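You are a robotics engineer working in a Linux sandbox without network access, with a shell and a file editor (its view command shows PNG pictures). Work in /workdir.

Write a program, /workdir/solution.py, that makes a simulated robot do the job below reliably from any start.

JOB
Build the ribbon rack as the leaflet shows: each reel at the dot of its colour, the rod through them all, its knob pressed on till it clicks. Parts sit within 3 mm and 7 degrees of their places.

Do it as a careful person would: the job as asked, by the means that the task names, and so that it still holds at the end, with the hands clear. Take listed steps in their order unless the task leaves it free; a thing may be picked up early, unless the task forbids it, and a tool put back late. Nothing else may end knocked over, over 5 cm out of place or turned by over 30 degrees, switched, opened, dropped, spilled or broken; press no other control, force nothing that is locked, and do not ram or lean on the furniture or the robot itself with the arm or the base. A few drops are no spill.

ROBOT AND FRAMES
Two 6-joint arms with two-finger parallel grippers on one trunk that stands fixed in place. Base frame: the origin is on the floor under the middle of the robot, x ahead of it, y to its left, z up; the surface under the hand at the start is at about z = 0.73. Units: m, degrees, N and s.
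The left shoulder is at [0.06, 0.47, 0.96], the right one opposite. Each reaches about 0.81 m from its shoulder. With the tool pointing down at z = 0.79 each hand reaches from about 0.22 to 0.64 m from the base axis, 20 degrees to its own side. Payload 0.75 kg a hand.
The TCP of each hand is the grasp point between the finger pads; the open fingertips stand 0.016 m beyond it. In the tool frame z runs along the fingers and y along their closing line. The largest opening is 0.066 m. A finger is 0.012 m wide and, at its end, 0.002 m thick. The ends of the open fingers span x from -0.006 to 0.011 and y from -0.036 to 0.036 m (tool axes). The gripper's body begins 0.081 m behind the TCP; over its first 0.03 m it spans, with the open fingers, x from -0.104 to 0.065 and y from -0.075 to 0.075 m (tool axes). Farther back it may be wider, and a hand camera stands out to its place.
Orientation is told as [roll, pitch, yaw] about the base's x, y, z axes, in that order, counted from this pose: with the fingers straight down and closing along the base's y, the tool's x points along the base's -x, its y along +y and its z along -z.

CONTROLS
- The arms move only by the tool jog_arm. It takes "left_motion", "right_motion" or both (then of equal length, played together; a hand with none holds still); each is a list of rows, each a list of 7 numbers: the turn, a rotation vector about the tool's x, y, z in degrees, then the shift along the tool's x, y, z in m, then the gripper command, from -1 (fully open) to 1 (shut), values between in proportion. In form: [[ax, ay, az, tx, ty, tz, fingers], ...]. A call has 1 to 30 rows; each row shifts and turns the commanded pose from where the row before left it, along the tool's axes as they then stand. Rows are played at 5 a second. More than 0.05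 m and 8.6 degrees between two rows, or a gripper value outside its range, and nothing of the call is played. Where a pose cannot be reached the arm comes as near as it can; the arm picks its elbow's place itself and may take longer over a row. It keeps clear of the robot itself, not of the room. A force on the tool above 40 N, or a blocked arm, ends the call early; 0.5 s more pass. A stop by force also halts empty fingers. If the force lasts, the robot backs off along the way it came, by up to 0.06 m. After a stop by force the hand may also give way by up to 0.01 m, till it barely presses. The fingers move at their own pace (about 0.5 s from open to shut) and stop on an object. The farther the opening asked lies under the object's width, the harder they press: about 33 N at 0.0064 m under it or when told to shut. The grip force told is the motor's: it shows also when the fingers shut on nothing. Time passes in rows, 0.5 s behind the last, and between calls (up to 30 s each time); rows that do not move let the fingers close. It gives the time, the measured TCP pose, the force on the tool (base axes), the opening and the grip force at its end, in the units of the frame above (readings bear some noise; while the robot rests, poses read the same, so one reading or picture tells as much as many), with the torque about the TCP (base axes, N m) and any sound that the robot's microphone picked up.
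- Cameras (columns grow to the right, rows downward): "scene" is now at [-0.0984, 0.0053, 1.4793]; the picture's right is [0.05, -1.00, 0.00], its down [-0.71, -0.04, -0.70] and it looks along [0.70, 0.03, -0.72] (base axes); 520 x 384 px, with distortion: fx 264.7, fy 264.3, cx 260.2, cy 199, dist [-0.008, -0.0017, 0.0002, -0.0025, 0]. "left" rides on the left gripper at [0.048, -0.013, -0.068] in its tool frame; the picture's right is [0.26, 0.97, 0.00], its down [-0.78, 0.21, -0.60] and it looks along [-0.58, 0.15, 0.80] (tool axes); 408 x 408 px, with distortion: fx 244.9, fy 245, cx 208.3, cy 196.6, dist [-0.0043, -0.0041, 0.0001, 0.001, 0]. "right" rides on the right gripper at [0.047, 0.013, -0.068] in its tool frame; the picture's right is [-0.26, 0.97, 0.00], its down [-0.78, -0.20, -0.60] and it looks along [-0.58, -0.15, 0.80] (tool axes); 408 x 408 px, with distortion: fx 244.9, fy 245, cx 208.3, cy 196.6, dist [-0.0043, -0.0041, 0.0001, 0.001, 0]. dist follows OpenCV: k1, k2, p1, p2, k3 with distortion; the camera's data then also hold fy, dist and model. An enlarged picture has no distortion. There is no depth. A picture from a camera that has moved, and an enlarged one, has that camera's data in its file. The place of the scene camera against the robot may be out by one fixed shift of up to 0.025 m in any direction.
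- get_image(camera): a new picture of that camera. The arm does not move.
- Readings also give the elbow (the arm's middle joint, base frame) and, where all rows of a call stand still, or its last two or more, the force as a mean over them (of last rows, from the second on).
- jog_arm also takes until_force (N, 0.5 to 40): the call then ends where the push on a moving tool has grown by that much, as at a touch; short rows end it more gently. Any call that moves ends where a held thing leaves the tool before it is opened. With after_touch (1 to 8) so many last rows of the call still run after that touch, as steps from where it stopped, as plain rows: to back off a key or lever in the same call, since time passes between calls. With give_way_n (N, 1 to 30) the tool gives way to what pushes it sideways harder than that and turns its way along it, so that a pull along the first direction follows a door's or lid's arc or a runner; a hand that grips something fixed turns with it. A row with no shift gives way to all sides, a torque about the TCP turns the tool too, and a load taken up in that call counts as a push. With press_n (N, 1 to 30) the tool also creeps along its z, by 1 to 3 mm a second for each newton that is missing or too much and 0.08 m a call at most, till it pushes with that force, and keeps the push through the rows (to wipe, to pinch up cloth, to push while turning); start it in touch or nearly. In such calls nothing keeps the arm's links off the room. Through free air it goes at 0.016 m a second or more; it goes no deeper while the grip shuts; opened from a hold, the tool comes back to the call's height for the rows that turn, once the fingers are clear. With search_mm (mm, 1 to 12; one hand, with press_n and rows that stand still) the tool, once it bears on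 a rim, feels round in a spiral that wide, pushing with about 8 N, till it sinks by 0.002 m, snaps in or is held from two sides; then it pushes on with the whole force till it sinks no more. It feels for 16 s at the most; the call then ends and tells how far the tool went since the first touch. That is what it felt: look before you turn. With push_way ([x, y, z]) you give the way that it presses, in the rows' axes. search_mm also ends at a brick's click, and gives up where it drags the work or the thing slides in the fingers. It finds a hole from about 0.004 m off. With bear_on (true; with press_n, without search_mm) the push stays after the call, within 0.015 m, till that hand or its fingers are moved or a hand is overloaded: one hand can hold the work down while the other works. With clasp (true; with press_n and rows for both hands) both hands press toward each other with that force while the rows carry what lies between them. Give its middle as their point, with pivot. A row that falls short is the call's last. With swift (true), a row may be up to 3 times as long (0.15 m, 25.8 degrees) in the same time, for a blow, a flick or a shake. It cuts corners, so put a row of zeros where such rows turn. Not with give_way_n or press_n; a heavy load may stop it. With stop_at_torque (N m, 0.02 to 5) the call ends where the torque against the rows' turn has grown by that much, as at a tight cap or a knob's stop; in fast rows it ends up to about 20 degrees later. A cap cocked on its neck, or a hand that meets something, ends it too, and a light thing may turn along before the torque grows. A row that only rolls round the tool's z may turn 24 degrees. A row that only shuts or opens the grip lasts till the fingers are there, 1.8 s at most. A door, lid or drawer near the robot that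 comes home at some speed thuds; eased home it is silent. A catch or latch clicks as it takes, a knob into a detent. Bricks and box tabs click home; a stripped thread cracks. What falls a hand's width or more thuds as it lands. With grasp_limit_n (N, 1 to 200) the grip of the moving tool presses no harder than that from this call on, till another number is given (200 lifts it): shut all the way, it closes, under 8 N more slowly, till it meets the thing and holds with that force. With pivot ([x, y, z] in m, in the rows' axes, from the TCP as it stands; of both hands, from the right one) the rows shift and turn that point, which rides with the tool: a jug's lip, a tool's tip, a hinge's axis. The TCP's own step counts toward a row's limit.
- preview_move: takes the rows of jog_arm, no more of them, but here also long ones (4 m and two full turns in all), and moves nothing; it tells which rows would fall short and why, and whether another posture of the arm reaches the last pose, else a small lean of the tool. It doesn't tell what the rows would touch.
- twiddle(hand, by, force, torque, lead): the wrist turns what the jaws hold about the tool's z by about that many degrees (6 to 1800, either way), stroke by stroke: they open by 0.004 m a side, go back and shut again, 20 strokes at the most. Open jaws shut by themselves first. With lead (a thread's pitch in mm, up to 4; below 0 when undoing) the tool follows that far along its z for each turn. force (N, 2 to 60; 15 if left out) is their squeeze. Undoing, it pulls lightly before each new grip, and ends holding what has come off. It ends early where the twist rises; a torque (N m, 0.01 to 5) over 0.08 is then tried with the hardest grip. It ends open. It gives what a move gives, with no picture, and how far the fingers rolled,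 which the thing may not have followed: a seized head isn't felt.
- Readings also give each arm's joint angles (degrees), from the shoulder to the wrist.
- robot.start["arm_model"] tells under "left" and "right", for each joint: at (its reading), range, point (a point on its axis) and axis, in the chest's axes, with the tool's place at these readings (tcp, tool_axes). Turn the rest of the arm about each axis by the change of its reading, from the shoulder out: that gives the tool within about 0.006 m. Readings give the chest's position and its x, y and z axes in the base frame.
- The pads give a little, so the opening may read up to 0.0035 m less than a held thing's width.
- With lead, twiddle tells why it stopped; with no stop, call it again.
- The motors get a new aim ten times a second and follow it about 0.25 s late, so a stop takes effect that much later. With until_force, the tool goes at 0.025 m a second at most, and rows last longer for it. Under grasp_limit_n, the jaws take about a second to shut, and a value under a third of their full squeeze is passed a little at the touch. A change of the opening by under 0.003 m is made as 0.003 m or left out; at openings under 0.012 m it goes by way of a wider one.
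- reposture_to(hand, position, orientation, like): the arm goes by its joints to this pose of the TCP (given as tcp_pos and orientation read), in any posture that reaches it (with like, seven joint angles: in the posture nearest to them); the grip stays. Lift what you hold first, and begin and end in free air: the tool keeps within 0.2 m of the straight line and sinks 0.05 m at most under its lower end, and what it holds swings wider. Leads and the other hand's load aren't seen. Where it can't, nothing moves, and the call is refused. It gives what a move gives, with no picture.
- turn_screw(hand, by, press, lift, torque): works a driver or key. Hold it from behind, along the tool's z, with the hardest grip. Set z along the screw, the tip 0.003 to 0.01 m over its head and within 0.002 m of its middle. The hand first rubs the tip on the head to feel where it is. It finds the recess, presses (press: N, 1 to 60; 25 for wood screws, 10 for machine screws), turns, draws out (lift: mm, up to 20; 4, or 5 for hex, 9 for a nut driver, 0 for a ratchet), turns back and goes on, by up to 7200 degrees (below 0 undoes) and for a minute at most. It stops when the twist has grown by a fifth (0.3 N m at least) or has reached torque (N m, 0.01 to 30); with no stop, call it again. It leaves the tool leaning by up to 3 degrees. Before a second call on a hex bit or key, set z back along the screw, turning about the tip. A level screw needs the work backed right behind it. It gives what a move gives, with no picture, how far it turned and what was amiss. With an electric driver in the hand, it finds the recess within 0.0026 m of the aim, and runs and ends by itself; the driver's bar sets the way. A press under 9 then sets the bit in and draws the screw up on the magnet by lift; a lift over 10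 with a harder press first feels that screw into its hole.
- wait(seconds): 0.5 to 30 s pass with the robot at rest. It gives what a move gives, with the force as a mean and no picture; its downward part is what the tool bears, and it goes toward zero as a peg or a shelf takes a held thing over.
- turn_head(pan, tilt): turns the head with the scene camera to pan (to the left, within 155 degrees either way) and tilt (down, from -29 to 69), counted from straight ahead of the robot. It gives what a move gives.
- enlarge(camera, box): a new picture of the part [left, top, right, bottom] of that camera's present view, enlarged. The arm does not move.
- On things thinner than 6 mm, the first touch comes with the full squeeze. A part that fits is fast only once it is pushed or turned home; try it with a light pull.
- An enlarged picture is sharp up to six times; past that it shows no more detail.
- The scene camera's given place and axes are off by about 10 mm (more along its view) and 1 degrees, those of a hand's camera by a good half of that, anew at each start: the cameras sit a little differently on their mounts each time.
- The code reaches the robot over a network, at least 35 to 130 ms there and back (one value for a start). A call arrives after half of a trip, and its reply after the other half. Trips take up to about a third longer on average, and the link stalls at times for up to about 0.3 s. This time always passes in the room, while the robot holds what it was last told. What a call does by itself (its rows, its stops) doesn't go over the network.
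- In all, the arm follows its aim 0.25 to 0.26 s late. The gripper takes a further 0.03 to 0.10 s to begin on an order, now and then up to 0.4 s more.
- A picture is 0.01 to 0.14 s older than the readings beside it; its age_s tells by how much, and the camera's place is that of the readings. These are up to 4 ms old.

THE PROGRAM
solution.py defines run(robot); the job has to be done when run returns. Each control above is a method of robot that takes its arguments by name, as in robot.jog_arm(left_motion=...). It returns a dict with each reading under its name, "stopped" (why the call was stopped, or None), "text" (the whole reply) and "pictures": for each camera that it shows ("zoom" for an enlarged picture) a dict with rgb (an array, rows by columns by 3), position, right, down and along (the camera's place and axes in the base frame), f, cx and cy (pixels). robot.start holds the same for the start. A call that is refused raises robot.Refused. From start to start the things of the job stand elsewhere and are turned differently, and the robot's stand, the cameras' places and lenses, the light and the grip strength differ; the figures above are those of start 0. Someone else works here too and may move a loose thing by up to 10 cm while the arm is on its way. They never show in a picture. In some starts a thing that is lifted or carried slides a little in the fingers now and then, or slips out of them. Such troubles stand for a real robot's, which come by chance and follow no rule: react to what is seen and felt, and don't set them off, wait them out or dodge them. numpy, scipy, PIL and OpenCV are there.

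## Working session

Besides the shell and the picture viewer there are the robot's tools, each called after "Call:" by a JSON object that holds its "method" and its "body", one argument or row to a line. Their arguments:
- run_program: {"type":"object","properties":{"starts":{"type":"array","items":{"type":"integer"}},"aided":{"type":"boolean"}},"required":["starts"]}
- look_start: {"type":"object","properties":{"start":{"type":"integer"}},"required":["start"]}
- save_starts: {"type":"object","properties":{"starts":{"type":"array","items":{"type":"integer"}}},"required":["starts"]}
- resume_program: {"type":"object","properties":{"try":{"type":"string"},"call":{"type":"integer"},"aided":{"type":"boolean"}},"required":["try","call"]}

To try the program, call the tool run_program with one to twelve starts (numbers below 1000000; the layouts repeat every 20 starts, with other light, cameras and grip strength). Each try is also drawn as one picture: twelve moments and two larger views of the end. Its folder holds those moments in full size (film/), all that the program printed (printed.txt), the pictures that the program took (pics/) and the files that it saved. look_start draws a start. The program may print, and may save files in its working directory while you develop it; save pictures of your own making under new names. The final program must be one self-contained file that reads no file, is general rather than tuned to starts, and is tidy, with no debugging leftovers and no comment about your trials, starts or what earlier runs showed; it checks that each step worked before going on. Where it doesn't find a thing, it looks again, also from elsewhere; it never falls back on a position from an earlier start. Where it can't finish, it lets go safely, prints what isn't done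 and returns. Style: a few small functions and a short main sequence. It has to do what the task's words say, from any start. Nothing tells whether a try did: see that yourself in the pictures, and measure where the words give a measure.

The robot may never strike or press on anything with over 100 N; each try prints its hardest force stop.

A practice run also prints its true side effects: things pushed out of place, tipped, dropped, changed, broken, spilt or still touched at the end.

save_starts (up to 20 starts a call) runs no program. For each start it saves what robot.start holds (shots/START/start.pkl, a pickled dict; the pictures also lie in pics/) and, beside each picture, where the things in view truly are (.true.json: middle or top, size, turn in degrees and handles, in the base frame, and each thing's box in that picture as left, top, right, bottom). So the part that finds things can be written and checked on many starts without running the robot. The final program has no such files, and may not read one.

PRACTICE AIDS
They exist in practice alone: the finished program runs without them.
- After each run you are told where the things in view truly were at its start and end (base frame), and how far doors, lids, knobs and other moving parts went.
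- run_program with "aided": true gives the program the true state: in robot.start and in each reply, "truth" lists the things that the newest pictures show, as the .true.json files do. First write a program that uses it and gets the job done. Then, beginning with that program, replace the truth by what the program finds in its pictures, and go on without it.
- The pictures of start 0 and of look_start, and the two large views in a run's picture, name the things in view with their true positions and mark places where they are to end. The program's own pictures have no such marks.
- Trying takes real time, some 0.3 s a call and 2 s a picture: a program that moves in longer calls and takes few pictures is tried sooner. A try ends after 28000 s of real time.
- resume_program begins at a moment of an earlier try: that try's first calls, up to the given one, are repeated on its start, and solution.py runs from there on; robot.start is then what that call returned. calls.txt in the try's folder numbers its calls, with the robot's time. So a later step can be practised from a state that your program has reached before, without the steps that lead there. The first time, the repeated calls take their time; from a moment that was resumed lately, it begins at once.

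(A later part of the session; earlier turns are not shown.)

View /workdir/pics/m1.png

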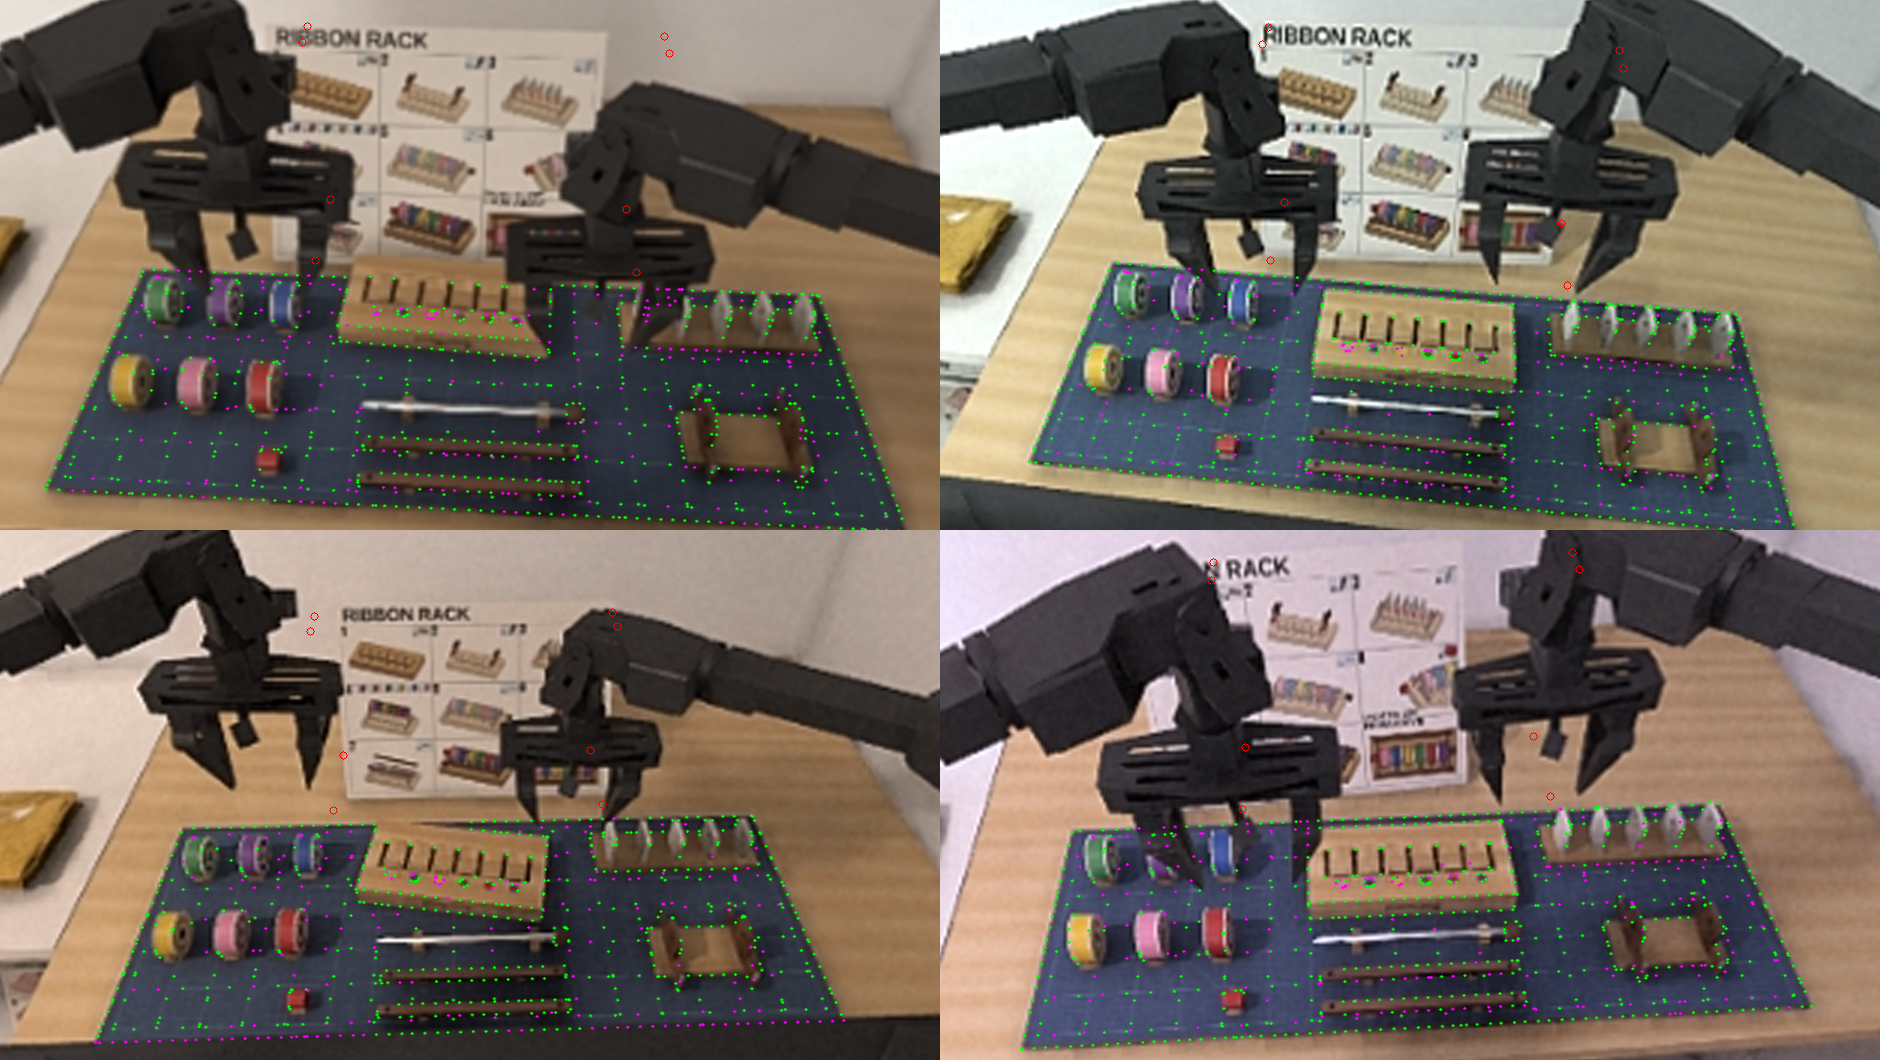

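```bash
cd /workdir && ls && wc -l src/* && cat src/a_head.py src/b_shapes.py
```

```text
Cr.pkl
F.json
P.json
calib.py
calib2.py
calib3.py
cams.pkl
dev.py
kin0.py
mont.py
pics
runs
shots
solution.py
src
start0
stitch.py
t1.py
t2.py
t3.py
t4.py
t5.py
xlib.py
   48 src/a_head.py
   96 src/b_shapes.py
  105 src/c_kit.py
  229 src/d_vision.py
   56 src/e_arm.py
  534 total
"""Builds the ribbon rack: ends, dividers, reels, rod, knob and rails, in the leaflet's order.

The arms' own readings are too coarse for the fits, so every grasp and placement is steered by
eye: 3-D models of the mat, the parts and the fingers are fitted to the edges in the pictures.
Lengths are in millimetres and angles in degrees, except where the robot's controls are called.
"""
import cv2
import numpy as np
from scipy.spatial import ConvexHull
from scipy.spatial.transform import Rotation

X, Y, Z = np.eye(3)


# ---------------------------------------------------------------- poses

def pose(at=(0, 0, 0), turn=(0, 0, 0)):
    """A 4 x 4 pose from a position and a rotation vector."""
    T = np.eye(4)
    T[:3, :3] = cv2.Rodrigues(np.radians(np.array(turn, float)))[0]
    T[:3, 3] = at
    return T


def turned(axis, angle):
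    return pose(turn=np.asarray(axis) * angle)


def inverse(T):
    out = np.eye(4)
    out[:3, :3] = T[:3, :3].T
    out[:3, 3] = -T[:3, :3].T @ T[:3, 3]
    return out


def carry(T, points):
    return np.asarray(points, float) @ T[:3, :3].T + T[:3, 3]


def twist(T):
    """Position and rotation vector of a pose, as six numbers."""
    return np.r_[T[:3, 3], Rotation.from_matrix(T[:3, :3]).as_rotvec(degrees=True)]


def unit(v):
    return v / np.maximum(np.linalg.norm(v, axis=-1, keepdims=True), 1e-9)


# ---------------------------------------------------------------- shapes

PAINTS = {
    'unknown': (128, 128, 128), 'mat': (72, 88, 122), 'wood': (225, 178, 120), 'slot': (85, 60, 35),
    'white': (220, 210, 200), 'brown': (135, 82, 55), 'steel': (205, 200, 200), 'black': (42, 38, 38),
    'hole': (128, 128, 128), 'dot': (128, 128, 128), 'red': (205, 52, 48), 'pink': (235, 145, 185),
    'yellow': (230, 180, 50), 'green': (55, 140, 80), 'blue': (45, 85, 175), 'purple': (125, 68, 165),
}
PAINT_NAMES = list(PAINTS)
PAINT_RGB = np.array(list(PAINTS.values()), float)
UNKNOWN, MAT, HOLE, DOT = (PAINT_NAMES.index(n) for n in ('unknown', 'mat', 'hole', 'dot'))


class Solid:
    """A convex piece of one colour, with points along its edges."""

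    def __init__(self, corners, paint, spacing=1.5):
        corners = np.array(corners, float)
        hull = ConvexHull(corners)
        self.paint = PAINT_NAMES.index(paint)
        self.corners = corners[hull.vertices]
        self.planes = hull.equations[np.unique(hull.equations.round(4) + 0.0, axis=0, return_index=True)[1]]
        self.middle = (corners.min(0) + corners.max(0)) / 2
        self.radius = np.linalg.norm(corners - self.middle, axis=1).max()
        edges = []
        for i, face in enumerate(hull.simplices):
            for k, j in enumerate(hull.neighbors[i]):
                first, second = hull.equations[i, :3], hull.equations[j, :3]
                if j < i or first @ second > 0.9999:
                    continue
                a, b = corners[np.delete(face, k)]
                length = np.linalg.norm(b - a)
                if length > 0.5:
                    n = int(np.ceil(length / spacing))
                    points = a + np.outer((np.arange(n) + 0.5) / n, b - a)
                    edges.append(np.c_[points, np.tile(np.r_[(b - a) / length, first, second], (n, 1))])
        self.edges = np.vstack(edges)

    def hit(self, eye, rays):
        """Distances along the rays to the solid, and the faces that they meet."""
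        slope = rays @ self.planes[:, :3].T
        with np.errstate(divide='ignore', invalid='ignore'):
            t = -(self.planes[:, :3] @ eye + self.planes[:, 3]) / slope
        entries = np.where(slope < 0, t, -np.inf)
        face = entries.argmax(1)
        near = entries[np.arange(len(rays)), face]
        far = np.where(slope >= 0, t, np.inf).min(1)
        return np.where((near < far) & (near > 0), near, np.inf), face


def box(xs, ys, zs, paint, spacing=1.5):
    return Solid([(x, y, z) for x in xs for y in ys for z in zs], paint, spacing)


def prism(outline, ys, paint):
    """An outline in x and z, drawn out along y."""
    return Solid([(x, y, z) for x, z in outline for y in ys], paint)


def lathe(profile, paint, axis='y', at=(0, 0, 0), sides=32):
    """A round piece from (place along the axis, radius) pairs."""
    a = (np.arange(sides) + 0.5) * 2 * np.pi / sides
    grow = 2 / (1 + np.cos(np.pi / sides))
    points = np.vstack([np.c_[r * grow * np.cos(a), np.full(sides, s), r * grow * np.sin(a)] for s, r in profile])
    return Solid((points if axis == 'y' else points[:, [0, 2, 1]]) + at, paint)


class Body:
    """A rigid thing that rides on its parent."""

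    def __init__(self, name, solids=(), parent=None, local=None):
        self.name, self.parent = name, parent
        self.local = np.eye(4) if local is None else local
        self.shape(solids)

    def shape(self, solids):
        self.solids = list(solids)
        drawn = [s.edges for s in self.solids if s.paint != UNKNOWN]
        self.edges = np.vstack(drawn) if drawn else np.zeros((0, 12))
        self.middles = np.array([s.middle for s in self.solids]).reshape(-1, 3)
        self.radii = np.array([s.radius for s in self.solids])

    @property
    def world(self):
        return self.local if self.parent is None else self.parent.world @ self.local

    def within(self, other):
        return inverse(other.world) @ self.world

    def ride_on(self, parent):
        self.local, self.parent = self.within(parent), parent

    def rides_on(self, other):
        return self is other or (self.parent is not None and self.parent.rides_on(other))
```

```bash
cd /workdir && cat src/c_kit.py src/d_vision.py
```

```text
# ---------------------------------------------------------------- the kit

MAT_HEIGHT = 739.0
SLOT_PITCH, SLOT_FLOOR, BASE_TOP, AXLE = 34.0, 20.0, 32.0, 60.0
ROD_TIP, ROD_NECK, ROD_BUTT = 122.0, -104.0, -122.0
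COLOURS = ('red', 'pink', 'yellow', 'blue', 'purple', 'green')


def plate_shape(paint):
    outline = [(-22, 0), (22, 0), (22, 48), (16, 54), (-16, 54), (-22, 48)]
    return [prism(outline, (-3, 3), paint), lathe([(-3.05, 4.9), (3.05, 4.9)], 'hole', at=(0, 0, 40), sides=20)]


def end_shape():
    pins = [lathe([(24, 2.5), (33, 2.5), (36, 1.2)], 'steel', 'z', (x, 0, 0), 12) for x in (-50, 50)]
    return plate_shape('brown') + [box((-58, 58), (-3, 3), (12.6, 24), 'brown')] + pins


def reel_shape(colour):
    flanges = [lathe([(y * 12, 28), (y * 10.4, 28)], 'white') for y in (-1, 1)]
    rings = [lathe([(-12 - out, r), (12 + out, r)], paint)
             for out, r, paint in ((0.04, 21.9, colour), (0.08, 14, 'white'), (0.12, 8, 'hole'))]
    return flanges + [lathe([(-10.4, 26.7), (10.4, 26.7)], colour)] + rings


def rod_shape():
    return [lathe([(ROD_NECK, 3), (ROD_TIP - 8, 3), (ROD_TIP, 1.2)], 'steel', sides=16),
            lathe([(ROD_BUTT, 8.5), (ROD_BUTT + 3, 11), (ROD_NECK - 2, 11), (ROD_NECK, 9)], 'brown', sides=24)]


def knob_shape():
    return [lathe([(-11, 10), (-10, 11), (8, 11), (11, 8)], 'red', sides=24)]


def rail_shape():
    holes = [lathe([(-4.05, 3.5), (4.05, 3.5)], 'hole', 'z', (0, y, 0), 16) for y in (-102, 102)]
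    return [box((-6, 6), (-114, 114), (-4, 4), 'brown')] + holes


def base_shape(dots=('dot',) * 6):
    solids = [box((-62, 62), (-125, 125), (2, BASE_TOP), 'wood')]
    solids += [box((-22.3, 22.3), slot_y(k) + np.array([-3.3, 3.3]), (31.9, 32.05), 'slot') for k in range(7)]
    for k, paint in enumerate(dots):
        y = slot_y(k + 0.5)
        solids.append(lathe([(31.9, 6.5), (32.05, 6.5)], paint, 'z', (-34, y, 0), 20))
        solids += [prism([(s * 9.5, 32), (s * 24, 32), (s * 24, 39.3), (s * 20.8, 39.3)], (y - 11, y + 11), 'wood')
                   for s in (-1, 1)]
    return solids


def slot_y(k):
    return (k - 3) * SLOT_PITCH


def mat_body():
    """The mat with its grid and the holders; the origin is in the middle of its top."""
    solids = [box((-164.7, 164.7), (-439.7, 439.7), zs, paint, 3) for zs, paint in (((-0.8, 0), 'mat'), ((-9, -0.8), 'wood'))]
    solids += [box((63.2, 127.2), (-411.8, -179.8), (0, 10), 'wood'), box((-101.8, -37.8), (-359.9, -229.9), (0, 10), 'wood')]
    solids += [box((-62, -38), (y - 7, y + 7), (0, 18), 'unknown') for y in (-76, 70)]
    solids += [box((x - 8, x + 8), (y - 6, y + 6), (0, 7), 'unknown') for x in (-97.7, -141.9) for y in (-60, 60)]
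    solids += [box((x - 22, x + 22), (y - 12, y + 12), (0, 7), 'unknown') for x, y in REEL_STANDS]
    solids.append(box((-138, -110), (201, 221), (0, 5), 'unknown'))
    mat = Body('mat', solids, local=pose((400, 0, MAT_HEIGHT)))
    grid = [(x, y, 0, *Y, *Z, *Z) for x in range(-150, 151, 50) for y in range(-424, 425, 3)]
    grid += [(x, y, 0, *X, *Z, *Z) for y in range(-425, 426, 50) for x in range(-149, 150, 3)]
    mat.edges = np.vstack([mat.edges, grid])
    return mat


REEL_STANDS = [(x, y) for x in (-40.5, 84.5) for y in (230.3, 305.3, 380.3)]


class Kit:
    """Every thing of the job, first where the mat's holders would have it."""

    def __init__(self):
        self.mat = mat = mat_body()
        leaflet = prism([(200, -9), (330, -9), (330, 260), (290, 260)], (-215, 215), 'unknown')
        self.table = Body('table', [box((-185, 200), (-470, 460), (-40, -9), 'wood', 500), leaflet], mat)
        self.base = Body('base', base_shape(), mat, pose((70, 0, 0)))
        self.ends = [Body('end', end_shape(), mat, pose((-69.8, y, 0))) for y in (-249.9, -339.9)]
        self.dividers = [Body('divider', plate_shape('white'), mat, pose((95.2, -199.8 - 48 * k, 0))) for k in range(5)]
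        self.reels = [Body('reel', reel_shape('dot'), mat, pose((x, y, 28))) for x, y in REEL_STANDS]
        self.rod = Body('rod', rod_shape(), mat, pose((-50.4, -0.5, 16.5)))
        self.knob = Body('knob', knob_shape(), mat, pose((-124, 211.4, 11)))
        self.rails = [Body('rail', rail_shape(), mat, pose((x, 0, 11))) for x in (-97.7, -141.9)]
        self.parts = self.ends + self.dividers + self.reels + [self.rod, self.knob] + self.rails
        self.things = [mat, self.base] + self.parts


def finger_shape(side):
    """One finger, with its tip's inner face at y = 0."""
    corners = [(x, y, 16) for x in (-2.1, 7.8) for y in (-0.1, 1.7)]
    corners += [(19, 5.8, -45.6), (19.9, 29.5, -46.1), (-23.3, 5.8, -42.6), (-23.3, 29.5, -42.6)]
    return [Solid(np.array(corners) * (1, side, 1), 'black', 1.0),
            lathe([(side * 5, 13), (side * 34, 13)], 'unknown', at=(17, 0, -49), sides=10),
            box((-25, 22), (side * 5, side * 40), (-81, -42), 'unknown')]


def palm_shape():
    """The gripper's body, its bracket, the camera and the wrist, in the tool's frame."""
    return [box((-30, 35), (-75, 75), (-150, -81), 'unknown'), box((-106, -30), (-26, 26), (-150, -81), 'unknown'),
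            box((35, 66), (-30, 30), (-105, -60), 'unknown'), box((-35, 35), (-35, 35), (-235, -150), 'unknown')]


# ---------------------------------------------------------------- fitting the shapes to pictures

class View:
    """One picture, freed of distortion, and the camera body that took it."""

    def __init__(self, picture, camera):
        self.camera = camera
        self.f, self.centre = picture['f'], np.array([picture['cx'], picture['cy']])
        rgb = np.ascontiguousarray(picture['rgb'])
        if 'dist' in picture:
            lens = np.array([[self.f, 0, self.centre[0]], [0, picture['fy'], self.centre[1]], [0, 0, 1]])
            ideal = lens.copy()
            ideal[1, 1] = self.f
            maps = cv2.initUndistortRectifyMap(lens, np.array(picture['dist'], float), None, ideal,
                                               rgb.shape[1::-1], cv2.CV_32FC1)
            rgb = cv2.remap(rgb, *maps, cv2.INTER_CUBIC, borderMode=cv2.BORDER_REPLICATE)
        self.rgb = rgb.astype(np.float32)
        self.size = np.array(rgb.shape[1::-1])

    def project(self, points):
        """Pixels of points given in the camera's frame."""
        return self.f * points[..., :2] / np.maximum(points[..., 2:], 1e-3) + self.centre

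    def inside(self, pixels, margin=2):
        return ((pixels > margin) & (pixels < self.size - 1 - margin)).all(-1)

    def colours(self, pixels):
        flat = pixels.reshape(len(pixels), -1, 2).astype(np.float32)
        found = cv2.remap(self.rgb, flat[..., 0], flat[..., 1], cv2.INTER_LINEAR, borderMode=cv2.BORDER_REPLICATE)
        return found.reshape(pixels.shape[:-1] + (3,))

    def cast(self, bodies, pixels):
        """Distance, paint, face normal and body number of what the model shows at these pixels."""
        rays = unit(np.c_[(pixels - self.centre) / self.f, np.ones(len(pixels))])
        depth = np.full(len(rays), np.inf)
        paint, owner = np.full(len(rays), UNKNOWN), np.full(len(rays), -1)
        normal = np.zeros((len(rays), 3))
        for number, body in enumerate(bodies):
            if not body.solids:
                continue
            T = self.camera.within(body)
            eye, local = T[:3, 3], rays @ T[:3, :3].T
            offsets = body.middles - eye
            grazing = (offsets ** 2).sum(1) - body.radii ** 2
            near = offsets @ local.T > np.where(grazing > 0, np.sqrt(np.abs(grazing)), -np.inf)[:, None]
            for solid, mask in zip(body.solids, near):
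                which = np.flatnonzero(mask)
                if len(which):
                    t, face = solid.hit(eye, local[which])
                    closer = t < depth[which]
                    which = which[closer]
                    depth[which], paint[which], owner[which] = t[closer], solid.paint, number
                    normal[which] = solid.planes[face[closer], :3] @ T[:3, :3]
        return depth, paint, normal, owner


class Marks:
    """The points on the model's edges that a view should show, and where the picture has them."""

    def __init__(self, view, bodies, wanted, gap=4):
        self.view, self.bodies = view, bodies
        rows = np.vstack([self.candidates(n, body, gap) for n, body in enumerate(bodies) if body in wanted])
        owner, point, pixel, across, distance, line = (rows[:, 0].astype(int), rows[:, 1:4], rows[:, 4:6],
                                                      rows[:, 6:8], rows[:, 8], rows[:, 9] > 0)
        probes = pixel + across * np.array([0, -0.5, 0.5, -2.2, 2.2])[:, None, None]
        depth, paint, normal, _ = (a.reshape((5, len(rows)) + a.shape[1:])
                                   for a in view.cast(bodies, probes.reshape(-1, 2)))
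        seen = (depth[:3].max(0) > distance - 0.6) & (depth[0] > distance - 0.6)
        steady = (paint[1] == paint[3]) & (paint[2] == paint[4]) & (paint[1:3] != UNKNOWN).all(0)
        crease = (paint[1] == paint[2]) & ((normal[1] * normal[2]).sum(1) < 0.8)
        shows = np.where(line, (paint == MAT).all(0), (paint[1] != paint[2]) | crease)
        keep = seen & steady & shows
        self.owner, self.point, self.across, self.line = owner[keep], point[keep], across[keep], line[keep]
        self.sides = paint[1:3, keep]
        self.plain = ~self.line & (crease[keep] | np.isin(self.sides, (HOLE, DOT)).any(0))

    def candidates(self, number, body, gap):
        T = body.within(self.view.camera)
        sight = inverse(T)[:3, 3] - body.edges[:, :3]
        first, second = body.edges[:, 6:9], body.edges[:, 9:12]
        faces = (first * sight).sum(1) > 0, (second * sight).sum(1) > 0
        bend = (first * second).sum(1)
        edges = body.edges[(faces[0] != faces[1]) | (faces[0] & faces[1] & ((bend < 0.8) | (bend > 0.9999)))]
        at = carry(T, edges[:, :3])
        pixel = self.view.project(at)
        along = self.view.project(at + edges[:, 3:6] @ T[:3, :3].T * 0.1) - pixel
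        across = unit(along[:, ::-1] * (1, -1))
        long_enough = np.linalg.norm(along, axis=1) * at[:, 2] / self.view.f > 0.025
        rows = np.c_[np.full(len(at), number), edges[:, :3], pixel, across, np.linalg.norm(at, axis=1),
                     (edges[:, 6:9] * edges[:, 9:12]).sum(1) > 0.9999]
        rows = rows[self.view.inside(pixel, 4) & (at[:, 2] > 15) & long_enough]
        cell = np.floor(rows[:, 4:6] / (gap * (1 + rows[:, 9:10]))) @ (1, 4096)
        return rows[np.unique(cell * 64 + np.floor(np.abs(rows[:, 6]) * 3), return_index=True)[1]]

    def in_camera(self):
        frames = np.array([body.within(self.view.camera) for body in self.bodies])[self.owner]
        return np.einsum('nij,nj->ni', frames[:, :3, :3], self.point) + frames[:, :3, 3]

    def way(self):
        """The change of colour expected across each edge; brightness counts little, since shade alters it."""
        expected = np.log(PAINT_RGB[self.sides[1]] + 25) - np.log(PAINT_RGB[self.sides[0]] + 25)
        return unit(expected - 0.75 * expected.mean(1, keepdims=True))

    def search(self, reach):
        """Looks up to `reach` pixels to both sides of each point for an edge of the expected colours."""
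        pixel = self.view.project(self.in_camera())
        steps = np.arange(-2 * reach - 6, 2 * reach + 7) / 2
        line = pixel[:, None] + steps[:, None] * self.across[:, None]
        along = self.across[:, None, ::-1] * (1, -1)
        rgb = sum(self.view.colours(line + k * along) for k in (-1.2, 0, 1.2)) / 3
        log = np.log(rgb + 25)
        before, after = (log[:, 1:-11] + log[:, 3:-9]) / 2, (log[:, 9:-3] + log[:, 11:-1]) / 2
        way, change = self.way(), after - before
        score = np.einsum('nsc,nc->ns', change, way)
        score -= 0.5 * np.linalg.norm(hue(change) - hue(way)[:, None] * score[..., None], axis=2)
        slope = np.abs(np.einsum('nsc,nc->ns', rgb[:, 7:-5] - rgb[:, 5:-7], unit(
            change[np.arange(len(score)), score.argmax(1)])))
        plain_slope = np.linalg.norm(rgb[:, 7:-5] - rgb[:, 5:-7], axis=2)
        ridge = (log[:, 6:-6] - np.maximum(before, after)).mean(2) * 6
        score = np.where(self.plain[:, None], np.linalg.norm(log[:, 8:-4] - log[:, 4:-8], axis=2) * 0.6, score)
        score = np.where(self.line[:, None], ridge, score)
        slope = np.where(self.plain[:, None], plain_slope, slope)
        slope = np.where(self.line[:, None], (2 * log[:, 6:-6] - before - after).mean(2), slope)
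        steps = steps[6:-6]
        rows = np.arange(len(score))
        best = (score * (1 - 0.3 * (steps / reach) ** 2)).argmax(1)
        strength = score[rows, best]
        close = np.abs(np.arange(len(steps)) - best[:, None]) <= 3
        peak = np.where(close, slope, -np.inf).argmax(1)
        inner = np.clip(peak, 1, len(steps) - 2)
        a, b, c = (slope[rows, inner + k] for k in (-1, 0, 1))
        shift = steps[inner] + 0.5 * np.clip((a - c) / np.minimum(2 * (a - 2 * b + c), -1e-6), -1, 1)
        self.found = pixel + shift[:, None] * self.across
        self.weight = np.clip((strength - 0.06) / 0.15, 0, 1) * (peak == inner)
        self.weight *= np.where(self.plain, 0.4 * (reach <= 4), 1) * self.view.inside(self.found)

    def misses(self):
        return ((self.view.project(self.in_camera()) - self.found) * self.across).sum(1)

    def slopes(self, free):
        """How each miss changes as each free body shifts and turns in its own frame."""
        at = self.in_camera()
        pull = np.c_[self.across, -(self.across * at[:, :2]).sum(1) / at[:, 2]] * self.view.f / at[:, 2:]
        blocks = []
        for body in free:
            T = body.within(self.view.camera)
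            sign = np.array([b.rides_on(body) for b in self.bodies])[self.owner] * 1.0
            sign -= self.view.camera.rides_on(body)
            blocks.append(sign[:, None] * np.c_[pull @ T[:3, :3],
                                                np.radians(np.cross(at - T[:3, 3], pull) @ T[:3, :3])])
        return np.hstack(blocks)


def sweep(view, bodies, wanted, body, locals_, width):
    """Puts the body at the one of these local poses where the picture's contrasts fit best; returns the score."""
    marks = Marks(view, bodies, wanted, max(5, width))
    use = ~marks.plain & ~marks.line
    if use.sum() < 8:
        return 0.0
    use = np.flatnonzero(use)[::use.sum() // 400 + 1]
    at, across, way = marks.in_camera()[use], marks.across[use], marks.way()[use]
    T = body.parent.within(view.camera) if body.parent else inverse(view.camera.world)
    moves = T @ locals_ @ inverse(T @ body.local)
    if view.camera.rides_on(body):
        moves = np.linalg.inv(moves)
    log = cv2.GaussianBlur(np.log(view.rgb + 25), (0, 0), width * 0.6)
    scores = []
    for chunk in np.array_split(moves, len(moves) // 500 + 1):
        pixel = view.project(at @ chunk[:, :3, :3].transpose(0, 2, 1) + chunk[:, None, :3, 3])
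        after, before = (cv2.remap(log, (pixel + s * width * across).astype(np.float32), None, cv2.INTER_LINEAR)
                         for s in (1, -1))
        scores.append((np.tanh(((after - before) * way).sum(2) / 0.35) * view.inside(pixel, width)).mean(1))
    scores = np.concatenate(scores)
    body.local = np.array(locals_[scores.argmax()])
    return scores.max()


def variations(*ranges):
    """Poses for all combinations of six ranges, each given as (half its width, its step) or 0."""
    axes = [np.arange(-r[0], r[0] + 1e-6, r[1]) if r else [0.0] for r in ranges]
    steps = np.stack(np.meshgrid(*axes), -1).reshape(-1, 6)
    poses = np.tile(np.eye(4), (len(steps), 1, 1))
    poses[:, :3, :3] = Rotation.from_rotvec(steps[:, 3:], degrees=True).as_matrix()
    poses[:, :3, 3] = steps[:, :3]
    return poses


def hue(log):
    return log - log.mean(-1, keepdims=True)


class Fit:
    """Moves the free bodies, each within its given spread, till the model's edges lie on the pictures'."""

    def __init__(self, views, bodies, free, wanted=None, reaches=(12, 7, 4, 3)):
        self.free = list(free)
        start = [body.local.copy() for body in free]
        firmness = 1 / np.maximum(np.concatenate(list(free.values())), 1e-3) ** 2
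        for reach in reaches:
            self.marks = [Marks(view, bodies, wanted or bodies, 6 if reach > 4 else 4) for view in views]
            self.marks = [m for m in self.marks if len(m.owner)]
            for m in self.marks:
                m.search(reach)
            for scale in np.array([0.6, 0.35, 0.2, 0.15]) * reach:
                matrix = np.diag(firmness)
                vector = firmness * np.concatenate([twist(inverse(s) @ b.local) for s, b in zip(start, free)])
                for m in self.marks:
                    miss, slopes = m.misses(), m.slopes(self.free)
                    weight = m.weight / (1 + (miss / scale) ** 2) ** 2 / max(1, scale) ** 2
                    matrix += slopes.T @ (slopes * weight[:, None])
                    vector += slopes.T @ (miss * weight)
                for body, step in zip(free, -np.linalg.solve(matrix, vector).reshape(-1, 6)):
                    body.local = body.local @ pose(step[:3], step[3:])
        self.covariance = np.linalg.inv(matrix)

    def agreement(self, *bodies):
        """The share of these bodies' edge points that the pictures bear out, and their number."""
        good = total = 0
        for m in self.marks:
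            mine = np.isin(m.owner, [n for n, b in enumerate(m.bodies) if b in bodies or not bodies]) & ~m.plain
            good += (mine & (m.weight > 0.3) & (np.abs(m.misses()) < 1.2)).sum()
            total += mine.sum()
        return good / max(total, 1), total

    def spread(self, body):
        k = 6 * self.free.index(body)
        return np.sqrt(np.diag(self.covariance)[k:k + 6])
```

```bash
cd /workdir && cat src/e_arm.py dev.py xlib.py t4.py t5.py mont.py
```

```text
# ---------------------------------------------------------------- the arms

FINGERS_DOWN = np.diag([-1.0, 1.0, -1.0, 1.0])
UPPER_ARM, FOREARM, WRIST = np.array([60.0, 0, 300]), 300.0, 200.0
JOINT_LOW, JOINT_HIGH = np.array([-170, -100, 5, -170, 0, -170]), np.array([170, 68, 170, 170, 122, 170])


def links(side, q):
    """The frames of the six joints and of the tool; side is 1 for the left arm and -1 for the right."""
    frames = [pose((60, 470 * side, 960), (0, 0, -side * q[0]))]
    for at, axis, angle in (((0, 0, 0), Y, q[1]), (UPPER_ARM, Y, q[2]), (FOREARM * Z, -side * Z, q[3]),
                            ((0, 0, 0), Y, q[4]), ((0, 0, 0), -side * Z, q[5]), (WRIST * Z, Z, 0)):
        frames.append(frames[-1] @ pose(at, axis * angle))
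    return frames


def joints_for(side, T):
    """Joint angles for a tool pose, and by how much the wrist lies beyond the stretched arm."""
    wrist = T[:3, 3] - WRIST * T[:3, 2] - (60, 470 * side, 960)
    upper, span = np.linalg.norm(UPPER_ARM), np.linalg.norm(wrist)
    bend = np.arccos(np.clip((span ** 2 - upper ** 2 - FOREARM ** 2) / (2 * upper * FOREARM), -1, 1))
    lean = np.arctan2(np.hypot(*wrist[:2]), wrist[2]) - np.arctan2(FOREARM * np.sin(bend), upper + FOREARM * np.cos(bend))
    offset = np.arctan2(UPPER_ARM[0], UPPER_ARM[2])
    swing, shoulder, elbow = np.degrees([np.arctan2(wrist[1], wrist[0]), lean - offset, bend + offset])
    R = (turned(Z, swing) @ turned(Y, shoulder + elbow))[:3, :3].T @ T[:3, :3]
    roll, pitch, spin = np.degrees([np.arctan2(R[1, 2], R[0, 2]), np.arccos(np.clip(R[2, 2], -1, 1)),
                                    np.arctan2(R[2, 1], -R[2, 0])])
    return np.array([-side * swing, shoulder, elbow, -side * roll, pitch, -side * spin]), span


def jacobian(side, q):
    """Shift and turn of the tool, in its own frame, for a degree of each joint."""
    frames = links(side, q)
    back = inverse(frames[-1])
    columns = []
    for frame, axis in zip(frames, (-side * Z, Y, Y, -side * Z, Y, -side * Z)):
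        local = back @ frame
        way = local[:3, :3] @ axis
        columns.append(np.r_[np.radians(np.cross(local[:3, 3], way)), way])
    return np.array(columns).T


def read_pose(reply, name):
    T = np.eye(4)
    T[:3, :3] = Rotation.from_euler('xyz', reply[name + '_orientation'], degrees=True).as_matrix()
    T[:3, 3] = np.array(reply[name + '_tcp_pos']) * 1000
    return T @ FINGERS_DOWN


def camera_pose(picture):
    T = np.eye(4)
    T[:3, :3] = Rotation.from_matrix(np.c_[picture['right'], picture['down'], picture['along']]).as_matrix()
    T[:3, 3] = np.array(picture['position']) * 1000
    return T


import sys,pickle,glob,os
for f in ['a_head','b_shapes','c_kit','d_vision','e_arm']: exec(open('/workdir/src/'+f+'.py').read())
from stitch import stitch
def campose(p):
    T=np.eye(4); R=np.c_[p['right'],p['down'],p['along']]; u,_,v=np.linalg.svd(R); T[:3,:3]=u@v; T[:3,3]=np.array(p['position'])*1000; return T
def overlay(m,sc=1,found=True):
    im=cv2.resize(m.view.rgb.astype(np.uint8),None,fx=sc,fy=sc,interpolation=cv2.INTER_CUBIC)
    px=m.view.project(m.in_camera())
    ok=(m.weight>0.1)&(np.abs(m.misses())<1.2) if hasattr(m,'found') else np.ones(len(px),bool)
    for p,g in zip(px,ok):
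        cv2.circle(im,tuple(np.round(((p+0.5)*sc-0.5)*16).astype(int)),14,(0,255,0) if g else (255,0,255),-1,cv2.LINE_AA,4)
    return im
def save(name,ims,cols=2):
    h=max(i.shape[0] for i in ims); w=max(i.shape[1] for i in ims); rows=(len(ims)+cols-1)//cols
    M=np.zeros((h*rows,w*cols,3),np.uint8)
    for k,i in enumerate(ims): M[(k//cols)*h:(k//cols)*h+i.shape[0],(k%cols)*w:(k%cols)*w+i.shape[1]]=i
    cv2.imwrite(name,M[...,::-1])
np.set_printoptions(precision=2,suppress=True,linewidth=170)
import numpy as np, pickle
from scipy.spatial.transform import Rotation as Rot
R0=np.diag([-1.,1,-1])
def rot(o): return Rot.from_euler('xyz',o,degrees=True).as_matrix()@R0
def show(tag,r,h='right'):
    print(tag,'t',r['t'],r[h+'_tcp_pos'],r[h+'_orientation'],'F',r[h+'_wrist_force'],'op',r[h+'_opening'],r['stopped'],list(r['pictures']))
def rows_to(p0,Ra,p1,Rb,g,step=0.03,astep=6):
    rv=Rot.from_matrix(Ra.T@Rb).as_rotvec()
    n=int(max(1,np.ceil(np.linalg.norm(p1-p0)/step),np.ceil(np.degrees(np.linalg.norm(rv))/astep)))
    rows=[];R=Ra
    for i in range(n):
        rows.append([*np.degrees(rv/n),*(R.T@(p1-p0)/n),g]); R=R@Rot.from_rotvec(rv/n).as_matrix()
    return [[float(x) for x in r] for r in rows]
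def goto(robot,r,h,p,o,g=-1,**kw):
    rows=rows_to(np.array(r[h+'_tcp_pos']),rot(r[h+'_orientation']),np.array(p),rot(o),g)
    return robot.jog_arm(**{h+'_motion':rows},**kw)
def tiles(robot,h,name,n=2,r=None):
    out=[]
    s=408//n
    for j in range(n):
        for i in range(n):
            out.append(robot.enlarge(camera=h,box=[i*s,j*s,(i+1)*s,(j+1)*s])['pictures']['zoom'])
    pickle.dump((out,{k:v for k,v in (r or {}).items() if k!='pictures'}),open(name+'.pkl','wb'))
from calib3 import *
hand=Body('h'); B=[Body('f',finger(F,s),hand,pose((0,s*33,0))) for s in (-1,1)]
back=Body('back',[box((-900,900),(-900,900),(300,310),'white',500),box((-310,-300),(-900,900),(-900,900),'white',500)],hand)
out=[]
for s in range(20):
    r=pickle.load(open(f'shots/{s}/start.pkl','rb'))
    for h,side in (('left',1),('right',-1)):
        cam=Body('c',parent=hand); v=View(r['pictures'][h],cam); best=None
        for d in [(0,0,0),(-4,0,0),(4,0,0),(0,-4,0),(0,4,0),(0,0,5),(0,0,-5)]:
            cam.local=pose(d)@mount(side); cam.local[:3,:3]=turned(Y,-4.6)[:3,:3]@cam.local[:3,:3]
            f=Fit([v],B+[back],{cam:[5,5,5,1,1,1]},B,(20,12,7,4,3)); a=f.agreement()[0]
            if best is None or a>best[0]: best=a,cam.local
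        T=best[1]; o=np.r_[best[0],T[:3,3]-mount(side)[:3,3],twist(T@inverse(mount(side)))[3:]]; out.append(o)
out=np.array(out); print(out[:12]); ok=out[:,0]>0.75; print(ok.sum(),np.median(out[ok],0),out[ok].mean(0),out[ok].std(0))
m=out[ok].mean(0); M=mount(0)[:3,3]
G=pose(M)@turned(Y,-m[5])@pose(-M-m[1:4]*(1,0,1))
g=type('g',(),F)
print(carry(G,[(g.tf,g.ti,g.tzf),(g.tf,g.to,g.tzf),(g.tb,g.ti,g.tzb),(g.tb,g.to,g.tzb),(g.bf,g.bi,-45),(g.bfo,g.bo,-45),(g.bb,g.bi,-45),(g.bb,g.bo,-45)]))
from dev import *
import json,time
ims=[]
t=time.time(); kit=Kit(); print('kit',time.time()-t)
for s in range(20):
    t=time.time()
    r=pickle.load(open(f'shots/{s}/start.pkl','rb')); p=r['pictures']['scene']
    cam=Body('scene',local=camera_pose(p)); v=View(p,cam); B=[kit.table]+kit.things
    kit.mat.local=pose((420,0,MAT_HEIGHT)); kit.base.local=pose((70,0,0))
    a=sweep(v,[kit.table,kit.mat],[kit.mat],kit.mat,kit.mat.local@variations((140,10),(200,10),0,0,0,(8,4)),4)
    Fit([v],B,{kit.mat:[20,20,0,0,0,3],cam:[3,3,10,1,1,1]},[kit.mat],(7,4,3))
    b=sweep(v,B,[kit.base],kit.base,kit.base.local@variations((90,6),(140,7),0,0,0,(32,4)),2.5)
    f=Fit([v],B,{kit.mat:[20,20,0,0,0,3],cam:[3,3,10,1,1,1],kit.base:[10,10,0,0,0,5]},kit.things,(4,3))
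    th=json.load(open(f'shots/{s}/pics/000_scene.true.json'))['things']
    rod=[t for t in th if t['name']=='reel rod'][0]; ba=[t for t in th if 'base' in t['name']][0]
    e=twist(kit.rod.world)[:2]-np.array(rod['centre'][:2])*1000
    print(s,'%.2f %.2f'%(a,b),np.array(f.agreement(kit.mat)+f.agreement(kit.base)),e,twist(kit.base.world)[:2]-np.array(ba['centre'][:2])*1000-e,'%.1f'%((twist(kit.base.world)[5]-ba['yaw'])%180-90),twist(kit.base.local)[[0,1,5]],'%.1f'%(time.time()-t))
    if s in(0,2,4,11):
        im=overlay(f.marks[0],3); 
        for c in kit.table.solids[1].corners: cv2.circle(im,tuple((v.project(carry(kit.table.within(cam),c))*3).astype(int)),4,(255,0,0))
        u=v.project(kit.mat.within(cam)[:3,3])*3; ims.append(im[max(0,int(u[1])-380):int(u[1])+150,int(u[0])-470:int(u[0])+470])
save('pics/m1.png',ims,2)
import sys
from PIL import Image
out=sys.argv[1]; cols=int(sys.argv[2]); sc=float(sys.argv[3]); fs=sys.argv[4:]
ims=[Image.open(f).convert('RGB') for f in fs]
ims=[i.resize((int(i.width*sc),int(i.height*sc)),Image.LANCZOS) for i in ims]
w=max(i.width for i in ims);h=max(i.height for i in ims)
rows=(len(ims)+cols-1)//cols
M=Image.new('RGB',(w*cols,h*rows))
for k,i in enumerate(ims): M.paste(i,((k%cols)*w,(k//cols)*h))
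M.save(out)
```

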